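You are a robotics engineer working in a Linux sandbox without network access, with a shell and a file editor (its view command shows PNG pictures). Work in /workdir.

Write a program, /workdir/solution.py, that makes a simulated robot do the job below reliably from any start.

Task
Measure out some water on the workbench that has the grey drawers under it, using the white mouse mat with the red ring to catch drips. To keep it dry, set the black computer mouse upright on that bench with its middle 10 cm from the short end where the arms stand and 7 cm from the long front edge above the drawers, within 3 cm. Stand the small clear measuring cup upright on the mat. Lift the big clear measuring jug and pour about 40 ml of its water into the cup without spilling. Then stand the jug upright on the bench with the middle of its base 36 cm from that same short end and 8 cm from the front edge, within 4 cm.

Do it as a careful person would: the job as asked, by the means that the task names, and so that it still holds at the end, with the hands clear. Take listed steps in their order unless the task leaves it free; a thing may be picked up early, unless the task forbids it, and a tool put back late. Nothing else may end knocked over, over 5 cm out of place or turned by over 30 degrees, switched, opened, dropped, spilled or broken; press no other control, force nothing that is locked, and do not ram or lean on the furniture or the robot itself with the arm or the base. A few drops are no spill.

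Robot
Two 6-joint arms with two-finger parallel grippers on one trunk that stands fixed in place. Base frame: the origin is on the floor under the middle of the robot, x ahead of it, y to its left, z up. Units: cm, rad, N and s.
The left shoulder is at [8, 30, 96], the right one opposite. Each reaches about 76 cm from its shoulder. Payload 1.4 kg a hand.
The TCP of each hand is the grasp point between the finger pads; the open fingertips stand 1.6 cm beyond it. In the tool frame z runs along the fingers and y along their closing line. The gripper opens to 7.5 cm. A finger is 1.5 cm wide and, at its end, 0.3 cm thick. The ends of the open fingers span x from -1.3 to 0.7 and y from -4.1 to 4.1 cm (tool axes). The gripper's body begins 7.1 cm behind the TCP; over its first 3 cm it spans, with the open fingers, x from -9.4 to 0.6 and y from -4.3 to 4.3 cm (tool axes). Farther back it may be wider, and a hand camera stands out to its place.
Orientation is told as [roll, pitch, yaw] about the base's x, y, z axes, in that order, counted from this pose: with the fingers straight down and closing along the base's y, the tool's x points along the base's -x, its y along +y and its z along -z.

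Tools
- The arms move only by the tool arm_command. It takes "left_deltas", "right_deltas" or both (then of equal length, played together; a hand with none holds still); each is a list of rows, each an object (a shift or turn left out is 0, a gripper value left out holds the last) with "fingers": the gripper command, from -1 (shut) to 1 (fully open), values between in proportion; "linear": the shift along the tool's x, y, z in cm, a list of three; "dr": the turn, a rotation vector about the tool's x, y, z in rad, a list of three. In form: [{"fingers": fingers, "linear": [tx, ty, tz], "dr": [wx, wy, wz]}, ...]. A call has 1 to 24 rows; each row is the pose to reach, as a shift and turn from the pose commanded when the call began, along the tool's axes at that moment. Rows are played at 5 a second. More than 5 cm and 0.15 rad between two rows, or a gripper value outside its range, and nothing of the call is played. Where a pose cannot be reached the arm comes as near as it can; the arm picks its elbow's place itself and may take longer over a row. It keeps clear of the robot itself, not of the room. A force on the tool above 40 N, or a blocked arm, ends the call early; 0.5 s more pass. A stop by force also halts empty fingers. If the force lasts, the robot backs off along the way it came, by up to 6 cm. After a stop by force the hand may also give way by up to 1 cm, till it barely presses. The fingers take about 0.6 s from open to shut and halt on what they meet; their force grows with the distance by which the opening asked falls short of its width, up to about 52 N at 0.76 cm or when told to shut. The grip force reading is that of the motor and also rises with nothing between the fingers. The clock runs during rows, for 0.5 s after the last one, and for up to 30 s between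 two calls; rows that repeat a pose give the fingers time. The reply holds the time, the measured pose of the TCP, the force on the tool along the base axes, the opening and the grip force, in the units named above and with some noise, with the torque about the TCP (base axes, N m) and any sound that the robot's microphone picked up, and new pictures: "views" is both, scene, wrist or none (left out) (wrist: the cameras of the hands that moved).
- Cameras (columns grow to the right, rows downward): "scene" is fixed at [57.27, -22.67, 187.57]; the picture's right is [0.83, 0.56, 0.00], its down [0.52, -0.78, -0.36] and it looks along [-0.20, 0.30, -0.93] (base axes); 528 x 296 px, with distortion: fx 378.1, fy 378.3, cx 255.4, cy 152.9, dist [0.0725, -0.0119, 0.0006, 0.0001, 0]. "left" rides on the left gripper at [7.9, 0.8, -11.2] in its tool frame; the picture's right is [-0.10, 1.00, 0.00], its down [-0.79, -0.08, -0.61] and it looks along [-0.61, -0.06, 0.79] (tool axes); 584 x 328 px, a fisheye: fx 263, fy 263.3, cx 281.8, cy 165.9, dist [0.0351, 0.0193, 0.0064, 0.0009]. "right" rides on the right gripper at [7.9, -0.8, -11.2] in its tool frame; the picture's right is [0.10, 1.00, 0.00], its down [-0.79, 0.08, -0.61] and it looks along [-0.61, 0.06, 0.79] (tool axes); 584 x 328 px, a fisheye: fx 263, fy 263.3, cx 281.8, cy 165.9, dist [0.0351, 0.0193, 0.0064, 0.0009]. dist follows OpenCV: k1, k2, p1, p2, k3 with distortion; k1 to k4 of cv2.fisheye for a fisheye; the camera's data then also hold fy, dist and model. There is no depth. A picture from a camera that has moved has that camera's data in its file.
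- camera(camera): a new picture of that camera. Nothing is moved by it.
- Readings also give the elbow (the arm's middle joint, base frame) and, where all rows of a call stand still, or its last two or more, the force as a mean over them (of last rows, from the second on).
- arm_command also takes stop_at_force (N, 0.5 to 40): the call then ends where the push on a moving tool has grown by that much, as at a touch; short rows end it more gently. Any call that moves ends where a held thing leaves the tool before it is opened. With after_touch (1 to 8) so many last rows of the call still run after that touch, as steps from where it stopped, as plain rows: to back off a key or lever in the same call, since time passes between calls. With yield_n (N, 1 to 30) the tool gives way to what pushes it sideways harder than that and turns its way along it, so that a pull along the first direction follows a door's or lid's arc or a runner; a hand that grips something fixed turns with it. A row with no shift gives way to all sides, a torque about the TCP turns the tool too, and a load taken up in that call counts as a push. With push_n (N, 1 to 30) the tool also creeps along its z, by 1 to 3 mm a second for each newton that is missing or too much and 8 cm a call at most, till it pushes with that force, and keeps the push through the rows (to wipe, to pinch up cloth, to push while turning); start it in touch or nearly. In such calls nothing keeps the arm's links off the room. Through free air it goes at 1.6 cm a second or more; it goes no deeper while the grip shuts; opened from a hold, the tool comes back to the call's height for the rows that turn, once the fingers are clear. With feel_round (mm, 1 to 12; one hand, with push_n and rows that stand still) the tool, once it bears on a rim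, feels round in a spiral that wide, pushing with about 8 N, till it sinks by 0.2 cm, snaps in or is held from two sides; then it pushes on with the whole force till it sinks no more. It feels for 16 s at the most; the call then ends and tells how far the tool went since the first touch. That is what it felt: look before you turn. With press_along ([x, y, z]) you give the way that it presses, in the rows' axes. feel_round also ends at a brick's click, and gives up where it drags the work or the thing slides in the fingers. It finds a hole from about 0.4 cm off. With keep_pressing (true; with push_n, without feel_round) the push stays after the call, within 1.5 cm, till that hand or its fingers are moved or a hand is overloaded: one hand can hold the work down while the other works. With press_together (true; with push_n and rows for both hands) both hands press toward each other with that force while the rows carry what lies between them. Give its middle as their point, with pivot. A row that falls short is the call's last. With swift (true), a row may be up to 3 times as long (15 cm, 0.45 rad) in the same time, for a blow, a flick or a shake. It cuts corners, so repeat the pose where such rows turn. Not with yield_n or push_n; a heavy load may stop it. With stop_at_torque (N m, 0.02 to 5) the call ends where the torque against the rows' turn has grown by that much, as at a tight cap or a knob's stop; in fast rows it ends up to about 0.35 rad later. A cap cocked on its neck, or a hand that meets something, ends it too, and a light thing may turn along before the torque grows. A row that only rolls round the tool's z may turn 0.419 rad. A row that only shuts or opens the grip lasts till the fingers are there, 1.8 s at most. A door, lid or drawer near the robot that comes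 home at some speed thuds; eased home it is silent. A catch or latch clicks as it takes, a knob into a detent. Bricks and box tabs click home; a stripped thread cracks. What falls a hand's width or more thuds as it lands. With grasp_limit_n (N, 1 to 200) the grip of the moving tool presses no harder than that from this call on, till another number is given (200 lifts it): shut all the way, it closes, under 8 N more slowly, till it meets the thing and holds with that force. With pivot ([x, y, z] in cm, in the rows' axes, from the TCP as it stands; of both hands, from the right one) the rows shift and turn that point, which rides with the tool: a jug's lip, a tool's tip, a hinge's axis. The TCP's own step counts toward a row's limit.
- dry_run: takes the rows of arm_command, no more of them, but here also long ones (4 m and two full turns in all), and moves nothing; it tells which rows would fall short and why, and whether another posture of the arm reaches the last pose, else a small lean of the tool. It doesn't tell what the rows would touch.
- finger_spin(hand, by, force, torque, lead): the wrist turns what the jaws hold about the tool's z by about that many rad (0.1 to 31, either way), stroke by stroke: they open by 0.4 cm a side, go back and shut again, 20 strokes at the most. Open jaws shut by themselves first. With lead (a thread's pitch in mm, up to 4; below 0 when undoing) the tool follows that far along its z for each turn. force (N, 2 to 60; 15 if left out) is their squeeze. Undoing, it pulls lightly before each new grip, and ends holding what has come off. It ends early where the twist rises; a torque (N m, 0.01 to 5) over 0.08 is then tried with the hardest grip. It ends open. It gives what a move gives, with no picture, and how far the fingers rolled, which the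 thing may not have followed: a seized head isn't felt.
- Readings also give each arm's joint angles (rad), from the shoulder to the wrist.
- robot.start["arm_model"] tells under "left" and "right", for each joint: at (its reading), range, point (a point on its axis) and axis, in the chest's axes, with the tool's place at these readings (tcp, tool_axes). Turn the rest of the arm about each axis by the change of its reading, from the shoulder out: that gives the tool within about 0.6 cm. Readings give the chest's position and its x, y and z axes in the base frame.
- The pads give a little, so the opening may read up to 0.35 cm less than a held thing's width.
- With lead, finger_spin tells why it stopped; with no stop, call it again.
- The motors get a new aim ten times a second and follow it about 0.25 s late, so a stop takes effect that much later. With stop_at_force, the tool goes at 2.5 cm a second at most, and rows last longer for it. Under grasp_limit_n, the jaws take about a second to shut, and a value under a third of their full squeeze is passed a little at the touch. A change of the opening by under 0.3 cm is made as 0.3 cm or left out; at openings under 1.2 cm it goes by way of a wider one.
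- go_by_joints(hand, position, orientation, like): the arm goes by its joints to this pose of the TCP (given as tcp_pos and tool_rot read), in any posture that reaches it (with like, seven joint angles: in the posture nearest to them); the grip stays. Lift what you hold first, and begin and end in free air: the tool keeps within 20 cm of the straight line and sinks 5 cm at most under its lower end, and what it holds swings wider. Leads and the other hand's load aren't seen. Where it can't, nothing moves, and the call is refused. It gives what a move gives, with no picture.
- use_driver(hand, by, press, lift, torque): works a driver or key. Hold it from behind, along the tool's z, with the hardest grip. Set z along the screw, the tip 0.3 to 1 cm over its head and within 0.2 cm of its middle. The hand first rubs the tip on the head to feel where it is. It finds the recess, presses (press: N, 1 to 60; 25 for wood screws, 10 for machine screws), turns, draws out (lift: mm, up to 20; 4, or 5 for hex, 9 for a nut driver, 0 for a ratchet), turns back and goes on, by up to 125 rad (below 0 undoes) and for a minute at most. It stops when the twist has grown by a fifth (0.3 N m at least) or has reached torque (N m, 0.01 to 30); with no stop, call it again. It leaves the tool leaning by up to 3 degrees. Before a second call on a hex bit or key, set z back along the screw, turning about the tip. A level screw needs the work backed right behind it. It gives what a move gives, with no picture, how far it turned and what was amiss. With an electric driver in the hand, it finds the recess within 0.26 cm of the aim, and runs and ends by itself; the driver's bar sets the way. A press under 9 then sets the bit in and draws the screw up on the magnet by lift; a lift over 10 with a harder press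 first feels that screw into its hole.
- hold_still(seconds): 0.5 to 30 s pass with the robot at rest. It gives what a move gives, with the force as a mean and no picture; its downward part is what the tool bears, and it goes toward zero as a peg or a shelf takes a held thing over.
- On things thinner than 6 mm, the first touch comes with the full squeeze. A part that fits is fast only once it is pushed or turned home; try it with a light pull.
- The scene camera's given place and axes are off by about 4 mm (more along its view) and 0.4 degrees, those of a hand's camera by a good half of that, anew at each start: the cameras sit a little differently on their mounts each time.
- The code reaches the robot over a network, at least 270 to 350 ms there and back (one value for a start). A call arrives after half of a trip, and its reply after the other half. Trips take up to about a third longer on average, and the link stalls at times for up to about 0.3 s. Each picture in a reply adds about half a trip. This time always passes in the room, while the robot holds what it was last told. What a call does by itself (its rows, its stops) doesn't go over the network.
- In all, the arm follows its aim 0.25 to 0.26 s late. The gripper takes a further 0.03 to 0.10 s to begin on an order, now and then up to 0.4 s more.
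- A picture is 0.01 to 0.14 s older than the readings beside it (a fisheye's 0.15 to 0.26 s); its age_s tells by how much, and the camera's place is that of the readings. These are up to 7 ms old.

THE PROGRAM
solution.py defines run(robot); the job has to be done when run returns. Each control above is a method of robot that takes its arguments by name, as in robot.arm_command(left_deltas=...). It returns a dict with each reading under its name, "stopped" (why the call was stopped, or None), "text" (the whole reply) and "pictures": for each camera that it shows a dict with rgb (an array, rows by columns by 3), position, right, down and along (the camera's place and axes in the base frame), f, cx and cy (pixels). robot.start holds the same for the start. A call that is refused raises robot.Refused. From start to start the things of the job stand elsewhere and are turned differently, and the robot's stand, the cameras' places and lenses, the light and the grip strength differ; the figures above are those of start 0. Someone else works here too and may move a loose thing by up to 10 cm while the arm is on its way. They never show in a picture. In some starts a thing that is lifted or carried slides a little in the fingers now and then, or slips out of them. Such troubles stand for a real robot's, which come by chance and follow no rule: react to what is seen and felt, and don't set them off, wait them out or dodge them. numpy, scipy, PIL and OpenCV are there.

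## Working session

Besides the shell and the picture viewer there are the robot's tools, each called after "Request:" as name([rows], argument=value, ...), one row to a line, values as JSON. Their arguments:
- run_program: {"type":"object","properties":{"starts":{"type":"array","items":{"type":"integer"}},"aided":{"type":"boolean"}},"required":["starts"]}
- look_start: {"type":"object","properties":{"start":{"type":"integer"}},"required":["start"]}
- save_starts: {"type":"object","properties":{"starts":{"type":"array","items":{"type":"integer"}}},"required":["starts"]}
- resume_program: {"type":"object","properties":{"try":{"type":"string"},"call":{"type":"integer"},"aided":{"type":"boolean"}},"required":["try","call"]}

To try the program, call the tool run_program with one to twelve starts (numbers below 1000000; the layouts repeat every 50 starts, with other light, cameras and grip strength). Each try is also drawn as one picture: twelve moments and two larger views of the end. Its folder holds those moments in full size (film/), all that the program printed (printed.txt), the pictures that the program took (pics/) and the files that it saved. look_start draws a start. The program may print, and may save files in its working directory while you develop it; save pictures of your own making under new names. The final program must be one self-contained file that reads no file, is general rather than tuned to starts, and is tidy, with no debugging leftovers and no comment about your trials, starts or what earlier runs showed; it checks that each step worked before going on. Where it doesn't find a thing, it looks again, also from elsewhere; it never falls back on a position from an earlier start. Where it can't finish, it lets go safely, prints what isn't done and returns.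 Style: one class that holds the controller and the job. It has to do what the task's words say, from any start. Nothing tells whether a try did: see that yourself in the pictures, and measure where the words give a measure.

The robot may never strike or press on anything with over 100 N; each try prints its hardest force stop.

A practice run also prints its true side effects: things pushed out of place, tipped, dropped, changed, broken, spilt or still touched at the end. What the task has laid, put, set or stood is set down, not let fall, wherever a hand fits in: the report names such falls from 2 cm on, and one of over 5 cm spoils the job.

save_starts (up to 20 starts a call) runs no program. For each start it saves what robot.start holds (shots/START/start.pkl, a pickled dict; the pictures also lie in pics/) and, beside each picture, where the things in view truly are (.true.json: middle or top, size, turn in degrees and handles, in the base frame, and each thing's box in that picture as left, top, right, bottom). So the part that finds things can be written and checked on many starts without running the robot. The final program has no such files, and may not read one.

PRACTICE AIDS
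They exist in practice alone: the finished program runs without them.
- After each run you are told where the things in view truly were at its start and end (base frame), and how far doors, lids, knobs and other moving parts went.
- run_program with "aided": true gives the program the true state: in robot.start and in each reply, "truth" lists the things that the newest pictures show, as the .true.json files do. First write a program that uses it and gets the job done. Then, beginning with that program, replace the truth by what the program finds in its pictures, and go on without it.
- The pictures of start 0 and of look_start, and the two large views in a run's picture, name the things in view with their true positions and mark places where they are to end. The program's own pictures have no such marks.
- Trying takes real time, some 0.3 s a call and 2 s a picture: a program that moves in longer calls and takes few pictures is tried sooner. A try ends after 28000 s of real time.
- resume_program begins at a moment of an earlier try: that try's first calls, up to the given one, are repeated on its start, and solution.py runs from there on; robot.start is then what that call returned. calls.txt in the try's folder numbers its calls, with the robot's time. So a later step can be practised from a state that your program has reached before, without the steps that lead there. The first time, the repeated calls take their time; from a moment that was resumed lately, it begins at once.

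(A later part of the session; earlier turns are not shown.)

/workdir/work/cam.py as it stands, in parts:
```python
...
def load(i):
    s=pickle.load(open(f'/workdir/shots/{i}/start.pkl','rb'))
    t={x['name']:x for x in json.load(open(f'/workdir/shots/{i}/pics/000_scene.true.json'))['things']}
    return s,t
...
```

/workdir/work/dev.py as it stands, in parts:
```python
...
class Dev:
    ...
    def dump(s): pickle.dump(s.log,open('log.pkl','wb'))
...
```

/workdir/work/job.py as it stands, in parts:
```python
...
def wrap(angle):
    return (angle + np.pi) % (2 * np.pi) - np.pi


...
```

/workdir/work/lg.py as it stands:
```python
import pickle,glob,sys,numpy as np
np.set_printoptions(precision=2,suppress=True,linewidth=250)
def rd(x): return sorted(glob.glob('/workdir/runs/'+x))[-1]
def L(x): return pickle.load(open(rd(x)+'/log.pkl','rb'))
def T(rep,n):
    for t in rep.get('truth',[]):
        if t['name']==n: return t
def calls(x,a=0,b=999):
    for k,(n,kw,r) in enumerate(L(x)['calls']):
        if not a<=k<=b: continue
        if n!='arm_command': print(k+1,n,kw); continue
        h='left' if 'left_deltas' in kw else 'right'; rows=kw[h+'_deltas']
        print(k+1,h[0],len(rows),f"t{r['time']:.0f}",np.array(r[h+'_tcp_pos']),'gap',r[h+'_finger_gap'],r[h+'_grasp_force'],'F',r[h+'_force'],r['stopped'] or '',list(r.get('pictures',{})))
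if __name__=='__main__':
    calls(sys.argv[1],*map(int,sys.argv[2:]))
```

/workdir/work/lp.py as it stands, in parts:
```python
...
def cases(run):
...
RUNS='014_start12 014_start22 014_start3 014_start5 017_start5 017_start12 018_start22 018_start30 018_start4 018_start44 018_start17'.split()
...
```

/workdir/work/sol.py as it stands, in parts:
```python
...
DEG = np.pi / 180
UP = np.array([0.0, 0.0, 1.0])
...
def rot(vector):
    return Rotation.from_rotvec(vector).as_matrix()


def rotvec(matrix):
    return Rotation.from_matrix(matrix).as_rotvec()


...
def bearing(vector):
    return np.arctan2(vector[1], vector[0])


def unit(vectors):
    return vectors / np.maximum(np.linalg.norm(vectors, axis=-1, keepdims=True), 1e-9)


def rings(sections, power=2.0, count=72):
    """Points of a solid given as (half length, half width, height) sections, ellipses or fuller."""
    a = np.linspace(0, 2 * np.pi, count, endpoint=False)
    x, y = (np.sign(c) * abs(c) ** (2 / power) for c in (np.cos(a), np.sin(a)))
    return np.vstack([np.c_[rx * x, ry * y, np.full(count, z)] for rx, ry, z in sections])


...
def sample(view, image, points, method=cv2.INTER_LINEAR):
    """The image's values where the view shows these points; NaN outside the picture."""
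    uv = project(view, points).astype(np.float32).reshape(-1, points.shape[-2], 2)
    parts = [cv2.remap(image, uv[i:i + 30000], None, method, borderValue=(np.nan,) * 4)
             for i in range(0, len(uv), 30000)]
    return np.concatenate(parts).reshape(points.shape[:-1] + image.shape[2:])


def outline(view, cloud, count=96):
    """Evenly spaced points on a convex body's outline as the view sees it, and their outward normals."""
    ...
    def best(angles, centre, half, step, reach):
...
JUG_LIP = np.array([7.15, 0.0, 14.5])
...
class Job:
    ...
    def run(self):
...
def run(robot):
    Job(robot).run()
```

View /workdir/work/a.png

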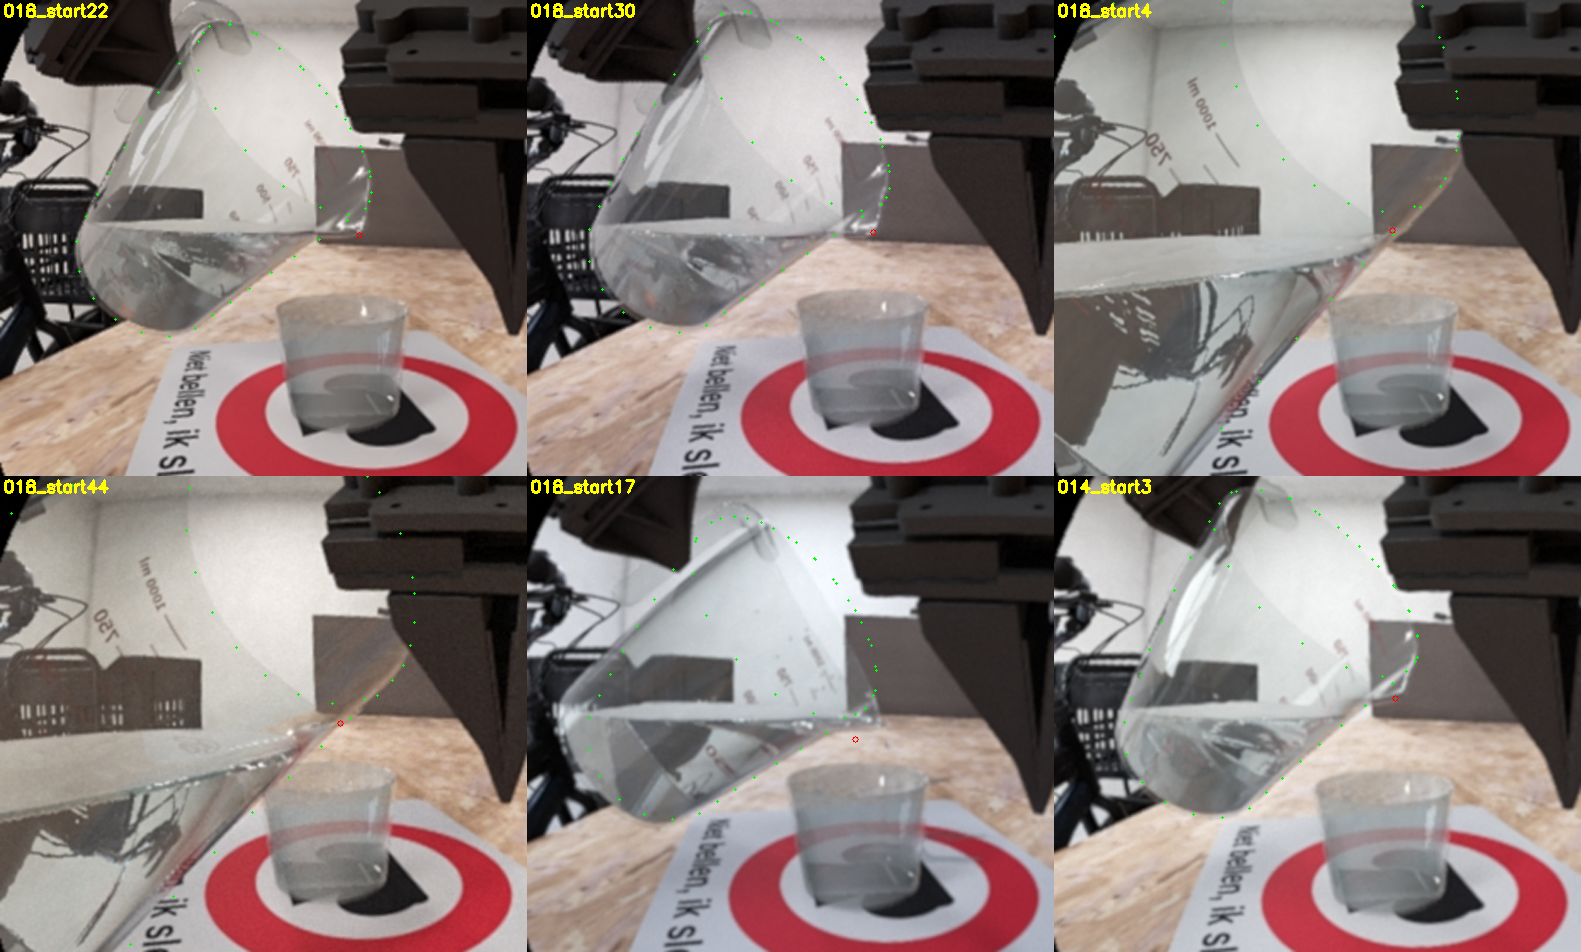

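```bash
cd /workdir/work; cat > jf.py <<'E'
from lp import *
from scipy.ndimage import uniform_filter1d, gaussian_filter1d, maximum_filter1d
import pickle,os
OFF=np.arange(-3,3.01,0.05)
BODY=rings([(4.7,4.7,0.0),(5.0,5.0,0.4),(5.95,5.95,14.5)])
RIM=rings([(5.95,5.95,14.5)],count=120)[12:-12]
def runs(view,foot,R,body=BODY):
    pts,nrm=outline(view,body@R.T+foot,192)
    low=((pts-foot)@R)[:,2]<14.3
    rim=RIM@R.T+foot; rn=unit(np.cross(np.gradient(rim,axis=0),rim-view.p))
    keep=low.reshape(-1,6).all(1)
    return np.concatenate([pts.reshape(-1,6,3)[keep],rim.reshape(-1,6,3)]),np.concatenate([nrm.reshape(-1,6,3)[keep],rn.reshape(-1,6,3)])
def profiles(view,bare,pts,nrm,mode):
    px=np.linalg.norm(pts.mean((0,1))-view.p)/view.f[0]
    P=pts[:,:,None]+OFF[:,None]*nrm[:,:,None]
    def prof(v): return sample(v,cv2.GaussianBlur(v.log,(0,0),0.6),P).mean(1)
    def grad(a): return gaussian_filter1d(a,max(0.8*px/0.05,0.8),axis=1,order=1)*px/0.05
    a=prof(view)
    if mode=='plain': G=np.linalg.norm(grad(a),axis=2)
    else:
        b=prof(bare)
        if mode=='diff': G=np.linalg.norm(grad(a-b),axis=2)
        else: G=np.maximum(np.linalg.norm(grad(a),axis=2)-maximum_filter1d(np.linalg.norm(grad(b),axis=2),int(2*px/0.05)|1,axis=1),0)
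    ok=np.isfinite(G); G=np.nan_to_num(G)
    local=uniform_filter1d(G,int(12*px/0.05)|1,axis=1)
    E=np.clip(G/(local+0.004)-0.8,-0.5,1.5)*ok
    return E
rng=np.random.default_rng(0); Z=rng.normal(size=(6000,6))
def fit(pairs,foot,R,mode='diff',spread=np.r_[0.7,0.7,0.7,[2*DEG]*3]):
    c=foot+R@[0,0,9.]; Es=[];Js=[]
    for v,b in pairs:
        pts,nrm=runs(v,foot,R); Es.append(profiles(v,b,pts,nrm,mode)); p,n=pts.mean(1),unit(nrm.mean(1))
        Js.append(np.c_[n,np.cross(p-c,n)]*spread)
    E=np.vstack(Es); J=np.vstack(Js); best=np.zeros((1,6))
    for scale,blur,keep in((1.2,5,30),(0.5,2.5,20),(0.2,1.2,10),(0.08,0.5,5),(0.03,0.3,1)):
        X=best[np.arange(len(Z))%len(best)]+scale*Z
        S=gaussian_filter1d(maximum_filter1d(E,int(blur)*2-1 if blur>=1 else 1,axis=1),blur*0.6,axis=1)
        idx=np.clip(np.round((X@J.T+3)/0.05),0,len(OFF)-1).astype(int)
        raw=S[np.arange(len(E)),idx].sum(1); sc=raw-0.4*(X**2).sum(1); o=np.argsort(-sc)[:keep]; best=X[o]
    d=best[0]*spread; Q=rot(d[3:])
    return raw[o[0]],c+d[:3]+Q@(foot-c),Q@R,d
def allcases():
    if not os.path.exists('cases.pkl'):
        C=[]
        for r in RUNS:
            for c in cases(r): c.j=None; C.append(c)
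        pickle.dump(C,open('cases.pkl','wb'))
    return pickle.load(open('cases.pkl','rb'))
if __name__=='__main__':
    C=allcases()
    for mode in('plain','diff','disc'):
      for which in('r','rs'):
        errs=[];sl=[];sc=[]
        for c in C:
            pairs=[(c.r1,c.r0),(c.s1,c.s0)][:len(which)]
            s,f,R,d=fit(pairs,c.foot,c.R,mode)
            e=(f+R@JUG_LIP-c.ft-c.Rt@JUG_LIP)@rot(c.sp*UP)
            if '17' in c.run[4:]: sl.append(s)
            else: errs.append(e); sc.append(s)
        errs=np.array(errs); print(mode,which,'mean',errs.mean(0),'sd',errs.std(0),'max',abs(errs).max(0),'score',np.percentile(sc,[0,20,50]),'slip',np.array(sl))
    e=np.array([(c.foot+c.R@JUG_LIP-c.ft-c.Rt@JUG_LIP)@rot(c.sp*UP) for c in C if '17' not in c.run[4:]]); print('kin',e.mean(0),e.std(0),abs(e).max(0))
E
time python jf.py
```

```text
plain r mean [ 0.14 -0.04  0.15] sd [0.35 0.62 0.36] max [1.07 2.69 1.14] score [ 8.89 14.23 23.05] slip [ 8.44 15.78 12.42 12.57]
plain rs mean [ 0.11 -0.08  0.3 ] sd [0.49 0.75 0.4 ] max [1.78 2.69 1.65] score [29.71 32.54 39.57] slip [25.26 30.4  27.4  27.25]
diff r mean [ 0.1  -0.07  0.09] sd [0.3  0.56 0.34] max [0.65 1.77 1.31] score [ 9.3  15.15 22.95] slip [11.34 15.67 13.97 16.37]
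diff rs mean [-0.04 -0.24  0.17] sd [0.21 0.59 0.32] max [0.41 1.13 0.82] score [29.8 35.8 42.7] slip [21.95 29.53 23.82 27.64]
disc r mean [ 0.1  -0.01  0.12] sd [0.43 0.53 0.29] max [1.19 1.15 0.72] score [ 9.   15.23 22.47] slip [ 5.4  17.13  6.94 12.24]
disc rs mean [-0.01 -0.18  0.13] sd [0.23 0.53 0.29] max [0.5  1.2  0.92] score [16.63 27.84 34.62] slip [14.83 23.62 14.88 17.73]
kin [ 0.26 -0.22  0.56] [0.28 0.57 0.27] [0.87 1.21 1.05]
real	0m5.509s
user	0m8.351s
sys	0m0.779s
```

```bash
cd /workdir/work; cat > t1.py <<'E'
from jf import *
C=allcases(); M=np.array([-1.5,0,7.25])
for c in C:
    if c.tilt<30*DEG: continue
    out=[]
    for which in('r','rs'):
        s,f,R,d=fit([(c.r1,c.r0),(c.s1,c.s0)][:len(which)],c.foot,c.R,'diff')
        out+=['%.0f'%s,(f+R@M-c.ft-c.Rt@M)@rot(c.sp*UP),'%.1f'%(np.arccos(R[2,2])/DEG-c.t['tilt'])]
    print(c.run[:3]+c.run[9:],'%.0f %.0f'%(c.sp/DEG,c.tilt/DEG),(c.foot+c.R@M-c.ft-c.Rt@M)@rot(c.sp*UP),'dyaw %.0f'%(wrap(c.t['yaw']*DEG+np.pi-bearing(c.R[:,0]))/DEG),*out)
E
python t1.py
```

```text
01412 -70 40 [ 0.03 -0.29  0.26] dyaw -7 26 [ 0.38 -0.5  -0.02] -0.7 42 [ 0.2  -0.19  0.1 ] -0.4
01412 -70 47 [-0.09 -0.29  0.27] dyaw -8 32 [ 0.28 -0.42  0.07] -0.3 54 [-0.01 -0.1   0.19] 1.2
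01422 -70 41 [ 0.25  0.61 -0.  ] dyaw -5 23 [-0.13  0.01 -0.07] 0.1 37 [-0.23  0.02 -0.  ] -0.3
01422 -70 49 [ 0.12  0.63 -0.05] dyaw -6 24 [-0.31  0.09 -0.25] 1.9 47 [-0.08 -0.23  0.22] 0.3
0143 -70 42 [ 0.42 -0.87  0.11] dyaw -5 25 [ 0.36 -0.55 -0.07] -0.8 34 [ 0.05 -0.3   0.17] -0.3
0143 -70 49 [ 0.32 -0.86  0.02] dyaw -6 31 [ 0.24 -0.55 -0.13] 1.5 51 [ 0.2  -0.4   0.05] -0.3
0145 10 43 [-0.07  0.75  0.53] dyaw 8 14 [0.45 0.54 0.13] 0.0 31 [ 0.28 -0.07  0.5 ] 0.4
0145 10 50 [-0.09  0.79  0.6 ] dyaw 9 18 [ 0.42  1.11 -0.37] -1.3 41 [-0.22  0.08  0.02] -0.1
0175 10 44 [ 0.22 -0.11  0.51] dyaw 2 13 [ 0.05  0.45 -0.23] -0.6 36 [-0.42 -0.24 -0.17] -0.3
0175 10 50 [ 0.26 -0.17  0.51] dyaw 4 19 [-0.06  0.14 -0.21] -1.2 44 [-0.35 -0.06 -0.24] -1.4
01712 -70 38 [ 0.8  -0.81  0.73] dyaw 1 27 [ 0.21 -0.29 -0.45] 0.2 50 [ 0.03 -0.19 -0.42] 0.1
01712 -70 46 [ 0.84 -0.8   0.68] dyaw 1 31 [ 0.03 -0.51 -0.28] -0.8 51 [-0.05 -0.42 -0.26] -1.0
01822 -69 41 [ 0.34 -0.72  0.  ] dyaw 3 26 [ 0.32 -0.55  0.05] -0.5 49 [ 0.2  -0.35  0.3 ] -2.7
01822 -70 48 [ 0.31 -0.74  0.03] dyaw 4 35 [ 0.33 -0.51  0.02] -0.7 55 [ 0.08 -0.23  0.15] -0.1
01822 -70 52 [ 0.38 -0.68  0.12] dyaw 4 30 [ 0.31 -0.49  0.04] -0.9 56 [-0.09 -0.09  0.3 ] -1.0
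01830 -69 43 [ 0.41  0.01 -0.2 ] dyaw 2 29 [ 0.31 -0.33 -0.15] -0.4 54 [ 0.18 -0.18 -0.09] 0.1
01830 -70 49 [ 0.33  0.11 -0.24] dyaw 2 32 [ 0.18 -0.15 -0.07] -0.7 55 [ 0.11 -0.04 -0.08] -0.0
01830 -70 54 [ 0.29  0.03 -0.29] dyaw 2 30 [-0.3   0.26  0.11] -0.4 56 [ 0.05  0.02 -0.08] 1.1
0184 10 40 [ 0.53 -0.14  0.34] dyaw 3 15 [ 0.15 -0.17  0.2 ] 0.6 41 [-0.02 -0.09 -0.05] -0.1
0184 10 47 [ 0.54 -0.11  0.32] dyaw 4 18 [ 0.35  0.55 -0.28] -1.4 38 [-0.03 -0.1  -0.01] -0.2
0184 11 52 [ 0.53 -0.1   0.29] dyaw 4 20 [-0.16 -0.34 -0.02] 0.2 43 [-0.25 -0.24 -0.06] -0.5
01844 10 44 [-0.28 -0.01  0.37] dyaw 3 15 [-0.32  0.05 -0.11] -1.0 43 [-0.37 -0.11 -0.04] -0.8
01844 10 51 [-0.24  0.01  0.4 ] dyaw 4 19 [-0.54 -0.65  0.31] -0.2 35 [-0.11 -0.26  0.27] -0.1
01844 10 55 [-0.29  0.07  0.44] dyaw 4 19 [ 0.22  0.35 -0.02] -0.6 39 [-0.44 -0.3   0.07] -0.8
01817 -70 38 [ 1.52 -1.07  1.75] dyaw 1 16 [1.45 0.48 1.24] -8.8 30 [-0.21 -1.9   2.36] -11.0
01817 -70 46 [ 1.51 -1.05  1.51] dyaw 2 14 [ 1.58 -1.46  2.47] -4.4 24 [ 1.07 -2.04  0.9 ] -8.0
01817 -70 50 [ 1.76 -1.09  1.34] dyaw 2 16 [ 1.55 -0.23  0.38] -6.9 28 [2.6  0.09 1.82] -5.2
```

```bash
cd /workdir/work; cat > jf2.py <<'E'
from jf import allcases
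from lp import *
from scipy.ndimage import uniform_filter1d, gaussian_filter1d, maximum_filter1d
import time
BODY=rings([(4.7,4.7,0.0),(5.0,5.0,0.4),(5.95,5.95,14.5)])
RIM=rings([(5.95,5.95,14.5)],count=120)[12:-12]
OFF=np.arange(-3,3.01,0.05)
MODE='min'
def new_edges(view,bare,foot,R):
    points,normals=outline(view,BODY@R.T+foot,192)
    wall=(((points-foot)@R)[:,2]<14.3).reshape(-1,6).all(1).repeat(6)
    rim=RIM@R.T+foot
    points=np.r_[points[wall],rim].reshape(-1,6,3)
    normals=np.r_[normals[wall],unit(np.cross(np.gradient(rim,axis=0),rim-view.p))].reshape(-1,6,3)
    pixel=np.linalg.norm(points.mean((0,1))-view.p)/view.f[0]/0.05
    across=points[:,:,None]+OFF[:,None]*normals[:,:,None]
    now,before=(pixel*gaussian_filter1d(sample(v,v.log,across).mean(1),pixel,axis=1,order=1) for v in(view,bare))
    g=np.linalg.norm(now-before,axis=2)
    if MODE=='min': g=np.minimum(g,1.5*np.linalg.norm(now,axis=2))
    usual=uniform_filter1d(np.nan_to_num(g),int(12*pixel)|1,axis=1)
    return np.nan_to_num(np.clip(g/(usual+0.004)-0.8,-0.5,1.5)),points.mean(1),unit(normals.mean(1))
Z=np.random.default_rng(0).normal(size=(4000,6))
SP=np.r_[0.7,0.7,0.7,[2.5*DEG]*3]
def fit(pairs,foot,R):
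    c=foot+9*R[:,2]
    E,p,n=(np.vstack(x) for x in zip(*(new_edges(v,b,foot,R) for v,b in pairs)))
    J=np.c_[n,np.cross(p-c,n)]*SP; best=np.zeros((1,6))
    for scale,blur,keep in((1.2,5,30),(0.5,3,20),(0.2,2,10),(0.08,1,1)):
        X=best[np.arange(len(Z))%len(best)]+scale*Z
        S=gaussian_filter1d(maximum_filter1d(E,2*blur-1,axis=1),blur*0.5,axis=1)
        idx=np.clip(np.round((X@J.T+3)/0.05),0,len(OFF)-1).astype(int)
        raw=S[np.arange(len(E)),idx].sum(1); o=np.argsort(0.4*(X**2).sum(1)-raw)[:keep]; best=X[o]
    d=best[0]*SP; Q=rot(d[3:])
    return raw[o[0]],c+d[:3]+Q@(foot-c),Q@R
if __name__=='__main__':
    C=allcases(); M=np.array([-1.5,0,7.25])
    for MODE in('diff','min'):
        errs=[];sc=[];marg=[]
        for c in C:
            pairs=[(c.r1,c.r0),(c.s1,c.s0)]
            s,f,R=fit(pairs,c.foot,c.R)
            e=(f+R@M-c.ft-c.Rt@M)@rot(c.sp*UP)
            alt=[]; t0=time.time()
            for lean in(-24,-16,-8,8,16,24,32):
                Q=rot(lean*DEG*c.axes[:,1]); Q=rot(-lean*DEG*c.axes[:,1]); 
                s2,f2,R2=fit(pairs,c.tcp+Q@(c.foot-c.tcp)-c.R[:,2]*min(abs(lean)/10,2),Q@c.R); s2,f2,R2=fit(pairs,f2,R2)
                alt.append((s2,lean,np.arccos(R2[:,2]@c.R[:,2])/DEG,(f2+R2@M-c.ft-c.Rt@M)@rot(c.sp*UP),rotvec(c.R.T@R2)/DEG))
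            if '17' in c.run[4:]: print(s,max(alt,key=lambda a:a[0]),np.array([a[0] for a in alt]),'%.2f'%(time.time()-t0))
            else: errs.append(e); sc.append(s); marg.append(s-max(a[0] for a in alt if a[2]>6))
        errs=np.array(errs); print(MODE,errs.mean(0),errs.std(0),abs(errs).max(0),np.percentile(sc,[0,20,50]),np.percentile(marg,[0,10,20,50]))
E
python jf2.py
```

```text
21.217108444769686 (np.float64(36.84185212520084), -24, np.float64(24.140099801580913), array([0.13, 0.06, 0.27]), array([-23.8 ,   4.05,   0.2 ])) [36.84 34.18 31.88 17.85 27.34 19.83 21.07] 0.19
28.554419295186868 (np.float64(39.52844141472987), -24, np.float64(21.30324850587046), array([-0.23,  0.19,  0.18]), array([-20.96,   3.78,   0.17])) [39.53 37.75 32.13 26.05 25.84 31.75 33.52] 0.19
24.181546371659003 (np.float64(51.46061863837578), -24, np.float64(22.513537397784763), array([-0.17, -0.04,  0.26]), array([-22.39,   2.4 ,  -0.99])) [51.46 49.78 29.31 22.91 28.62 25.68 30.29] 0.20
25.669458385839338 (np.float64(50.56765010283297), -24, np.float64(23.23288323329753), array([ 0.11, -0.04,  0.08]), array([-22.98,   3.42,  -1.93])) [50.57 45.88 25.37 28.84 31.48 30.31 27.97] 0.20
diff [-0.04 -0.13  0.1 ] [0.22 0.18 0.23] [0.48 0.55 0.52] [28.77 34.58 41.  ] [-9.84 -1.18  0.83  9.39]
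24.637872522378814 (np.float64(39.30432265176539), -24, np.float64(22.75633395823145), array([-0.02,  0.13,  0.25]), array([-22.66,   2.16,  -2.19])) [39.3  34.77 32.68 19.59 26.47 22.12 19.46] 0.20
22.745970452761345 (np.float64(40.35207626779391), -24, np.float64(20.87719713720306), array([-0.32,  0.39,  0.11]), array([-20.59,   3.43,  -1.34])) [40.35 37.37 33.45 23.56 26.18 29.02 26.67] 0.21
22.044879673425807 (np.float64(52.74265725561624), -24, np.float64(22.9239468558429), array([-0.09, -0.07,  0.22]), array([-22.58,   3.94,   1.8 ])) [52.74 51.07 27.07 20.09 34.13 33.24 30.86] 0.20
26.55022241210801 (np.float64(52.405353011658796), -24, np.float64(23.498396210748396), array([ 0.12, -0.16,  0.13]), array([-23.17,   3.92,   1.39])) [52.41 50.46 50.36 25.67 32.01 30.13 30.96] 0.20
min [-0.01 -0.14  0.07] [0.21 0.13 0.21] [0.48 0.39 0.49] [29.07 34.82 41.12] [-12.39  -3.02   2.94   8.5 ]
```

```bash
cd /workdir/work; cat > t1.py <<'E'
from jf2 import *
C=allcases(); M=np.array([-1.5,0,7.25])
for c in C:
    pairs=[(c.r1,c.r0),(c.s1,c.s0)]; alt=[]
    for lean in(0,-24,-12,12,24):
        Q=rot(-lean*DEG*c.axes[:,1]); 
        s2,f2,R2=fit(pairs,c.tcp+Q@(c.foot-c.tcp)-c.R[:,2]*min(abs(lean)/10,2),Q@c.R); s2,f2,R2=fit(pairs,f2,R2)
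        alt.append((s2,lean,np.arccos(R2[:,2]@c.R[:,2])/DEG,(f2+R2@M-c.ft-c.Rt@M)@rot(c.sp*UP),rotvec(c.R.T@R2)/DEG))
    b=max(alt,key=lambda a:a[0])
    if b[2]>4.5 or abs(b[3]).max()>0.5 or alt[0][2]>4.5: print(c.run[:3]+c.run[9:],'%.0f %.0f'%(c.sp/DEG,c.tilt/DEG),np.array([a[0] for a in alt]).round(),b[3],b[4],'| nominal',alt[0][3],alt[0][4])
E
python t1.py
```

```text
01422 -70 25 [37. 33. 42. 27. 22.] [ 0.51 -0.44  0.22] [-10.24  -0.3   -1.42] | nominal [0.08 0.16 0.47] [-3.81  4.33 -0.9 ]
01422 -70 41 [45. 26. 48. 25. 25.] [ 0.24 -0.32  0.19] [-8.28  2.75 -0.03] | nominal [ 0.21 -0.25  0.27] [-8.74  3.86  0.  ]
01422 -70 49 [55. 33. 55. 37. 26.] [ 0.08 -0.11  0.15] [-8.38  3.31 -1.64] | nominal [-0.07 -0.3   0.22] [-7.72  2.15  2.58]
0143 -70 42 [29. 28. 28. 32. 33.] [-2.73  0.31 -1.05] [32.37  5.16  0.86] | nominal [ 0.03 -0.36  0.12] [-0.34  1.22  1.87]
01844 10 44 [40. 22. 33. 38. 26.] [-0.51 -0.08 -0.11] [ 1.65  1.1  -2.05] | nominal [-0.51 -0.08 -0.11] [ 1.65  1.1  -2.05]
01817 -70 24 [27. 39. 27. 20. 22.] [-0.02  0.13  0.25] [-22.66   2.16  -2.19] | nominal [0.45 0.78 0.94] [-5.13 -5.87 -0.7 ]
01817 -70 38 [24. 40. 39. 26. 29.] [-0.32  0.39  0.11] [-20.59   3.43  -1.34] | nominal [-0.46 -1.85  1.48] [-1.23 -0.04 -0.26]
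01817 -70 46 [31. 53. 46. 26. 33.] [-0.09 -0.07  0.22] [-22.58   3.94   1.8 ] | nominal [ 1.81 -1.44  0.43] [-2.49  8.13 -0.6 ]
01817 -70 50 [24. 52. 51. 30. 30.] [ 0.12 -0.16  0.13] [-23.17   3.92   1.39] | nominal [2.3  0.71 2.78] [-1.5   1.01 -0.59]
```

```bash
cd /workdir/work; cat > t1.py <<'E'
from lp import *
import pickle
P=[]
for i in range(60):
    s=pickle.load(open(f'/workdir/shots/{i}/start.pkl','rb')); p=s['pictures']['scene']; P.append(np.r_[i,p['position'],p['f']])
P=np.array(P)
o=np.lexsort((P[:,1],np.round(P[:,2]/25)))
print('; '.join('%d:(%.0f,%.0f,%.0f)'%tuple(P[i,:4]) for i in o)); print(P[:,4].min(),P[:,4].max())
E
python t1.py
```

```text
16:(1,-14,220); 9:(18,-13,189); 15:(34,-16,191); 47:(39,-23,189); 12:(40,-21,192); 33:(41,-23,189); 39:(51,-23,186); 0:(57,-23,188); 14:(58,-22,188); 1:(60,-19,188); 40:(61,-18,188); 41:(64,-21,186); 48:(10,-1,189); 19:(12,-6,225); 17:(14,6,190); 8:(16,10,190); 36:(17,-10,189); 27:(17,3,191); 56:(18,-4,192); 23:(18,-7,190); 18:(18,-2,190); 4:(19,9,186); 59:(19,12,191); 37:(20,-7,190); 22:(21,9,191); 3:(22,11,191); 20:(24,-12,190); 51:(27,-10,191); 54:(33,-12,188); 5:(36,3,195); 44:(37,-9,194); 38:(42,-4,192); 2:(42,-3,193); 29:(48,1,195); 43:(49,-3,193); 11:(51,9,194); 35:(52,-11,193); 24:(52,3,193); 34:(53,2,193); 28:(54,4,193); 42:(55,9,193); 52:(55,-7,192); 13:(65,12,193); 55:(15,15,191); 50:(17,19,189); 26:(19,26,189); 32:(19,22,189); 31:(20,33,188); 45:(22,15,191); 30:(23,28,190); 53:(32,15,193); 21:(37,25,193); 6:(42,17,196); 49:(44,15,193); 7:(44,13,193); 25:(54,32,189); 46:(55,32,193); 10:(58,17,191); 57:(68,19,189); 58:(11,42,219)
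258.1 399.7
```

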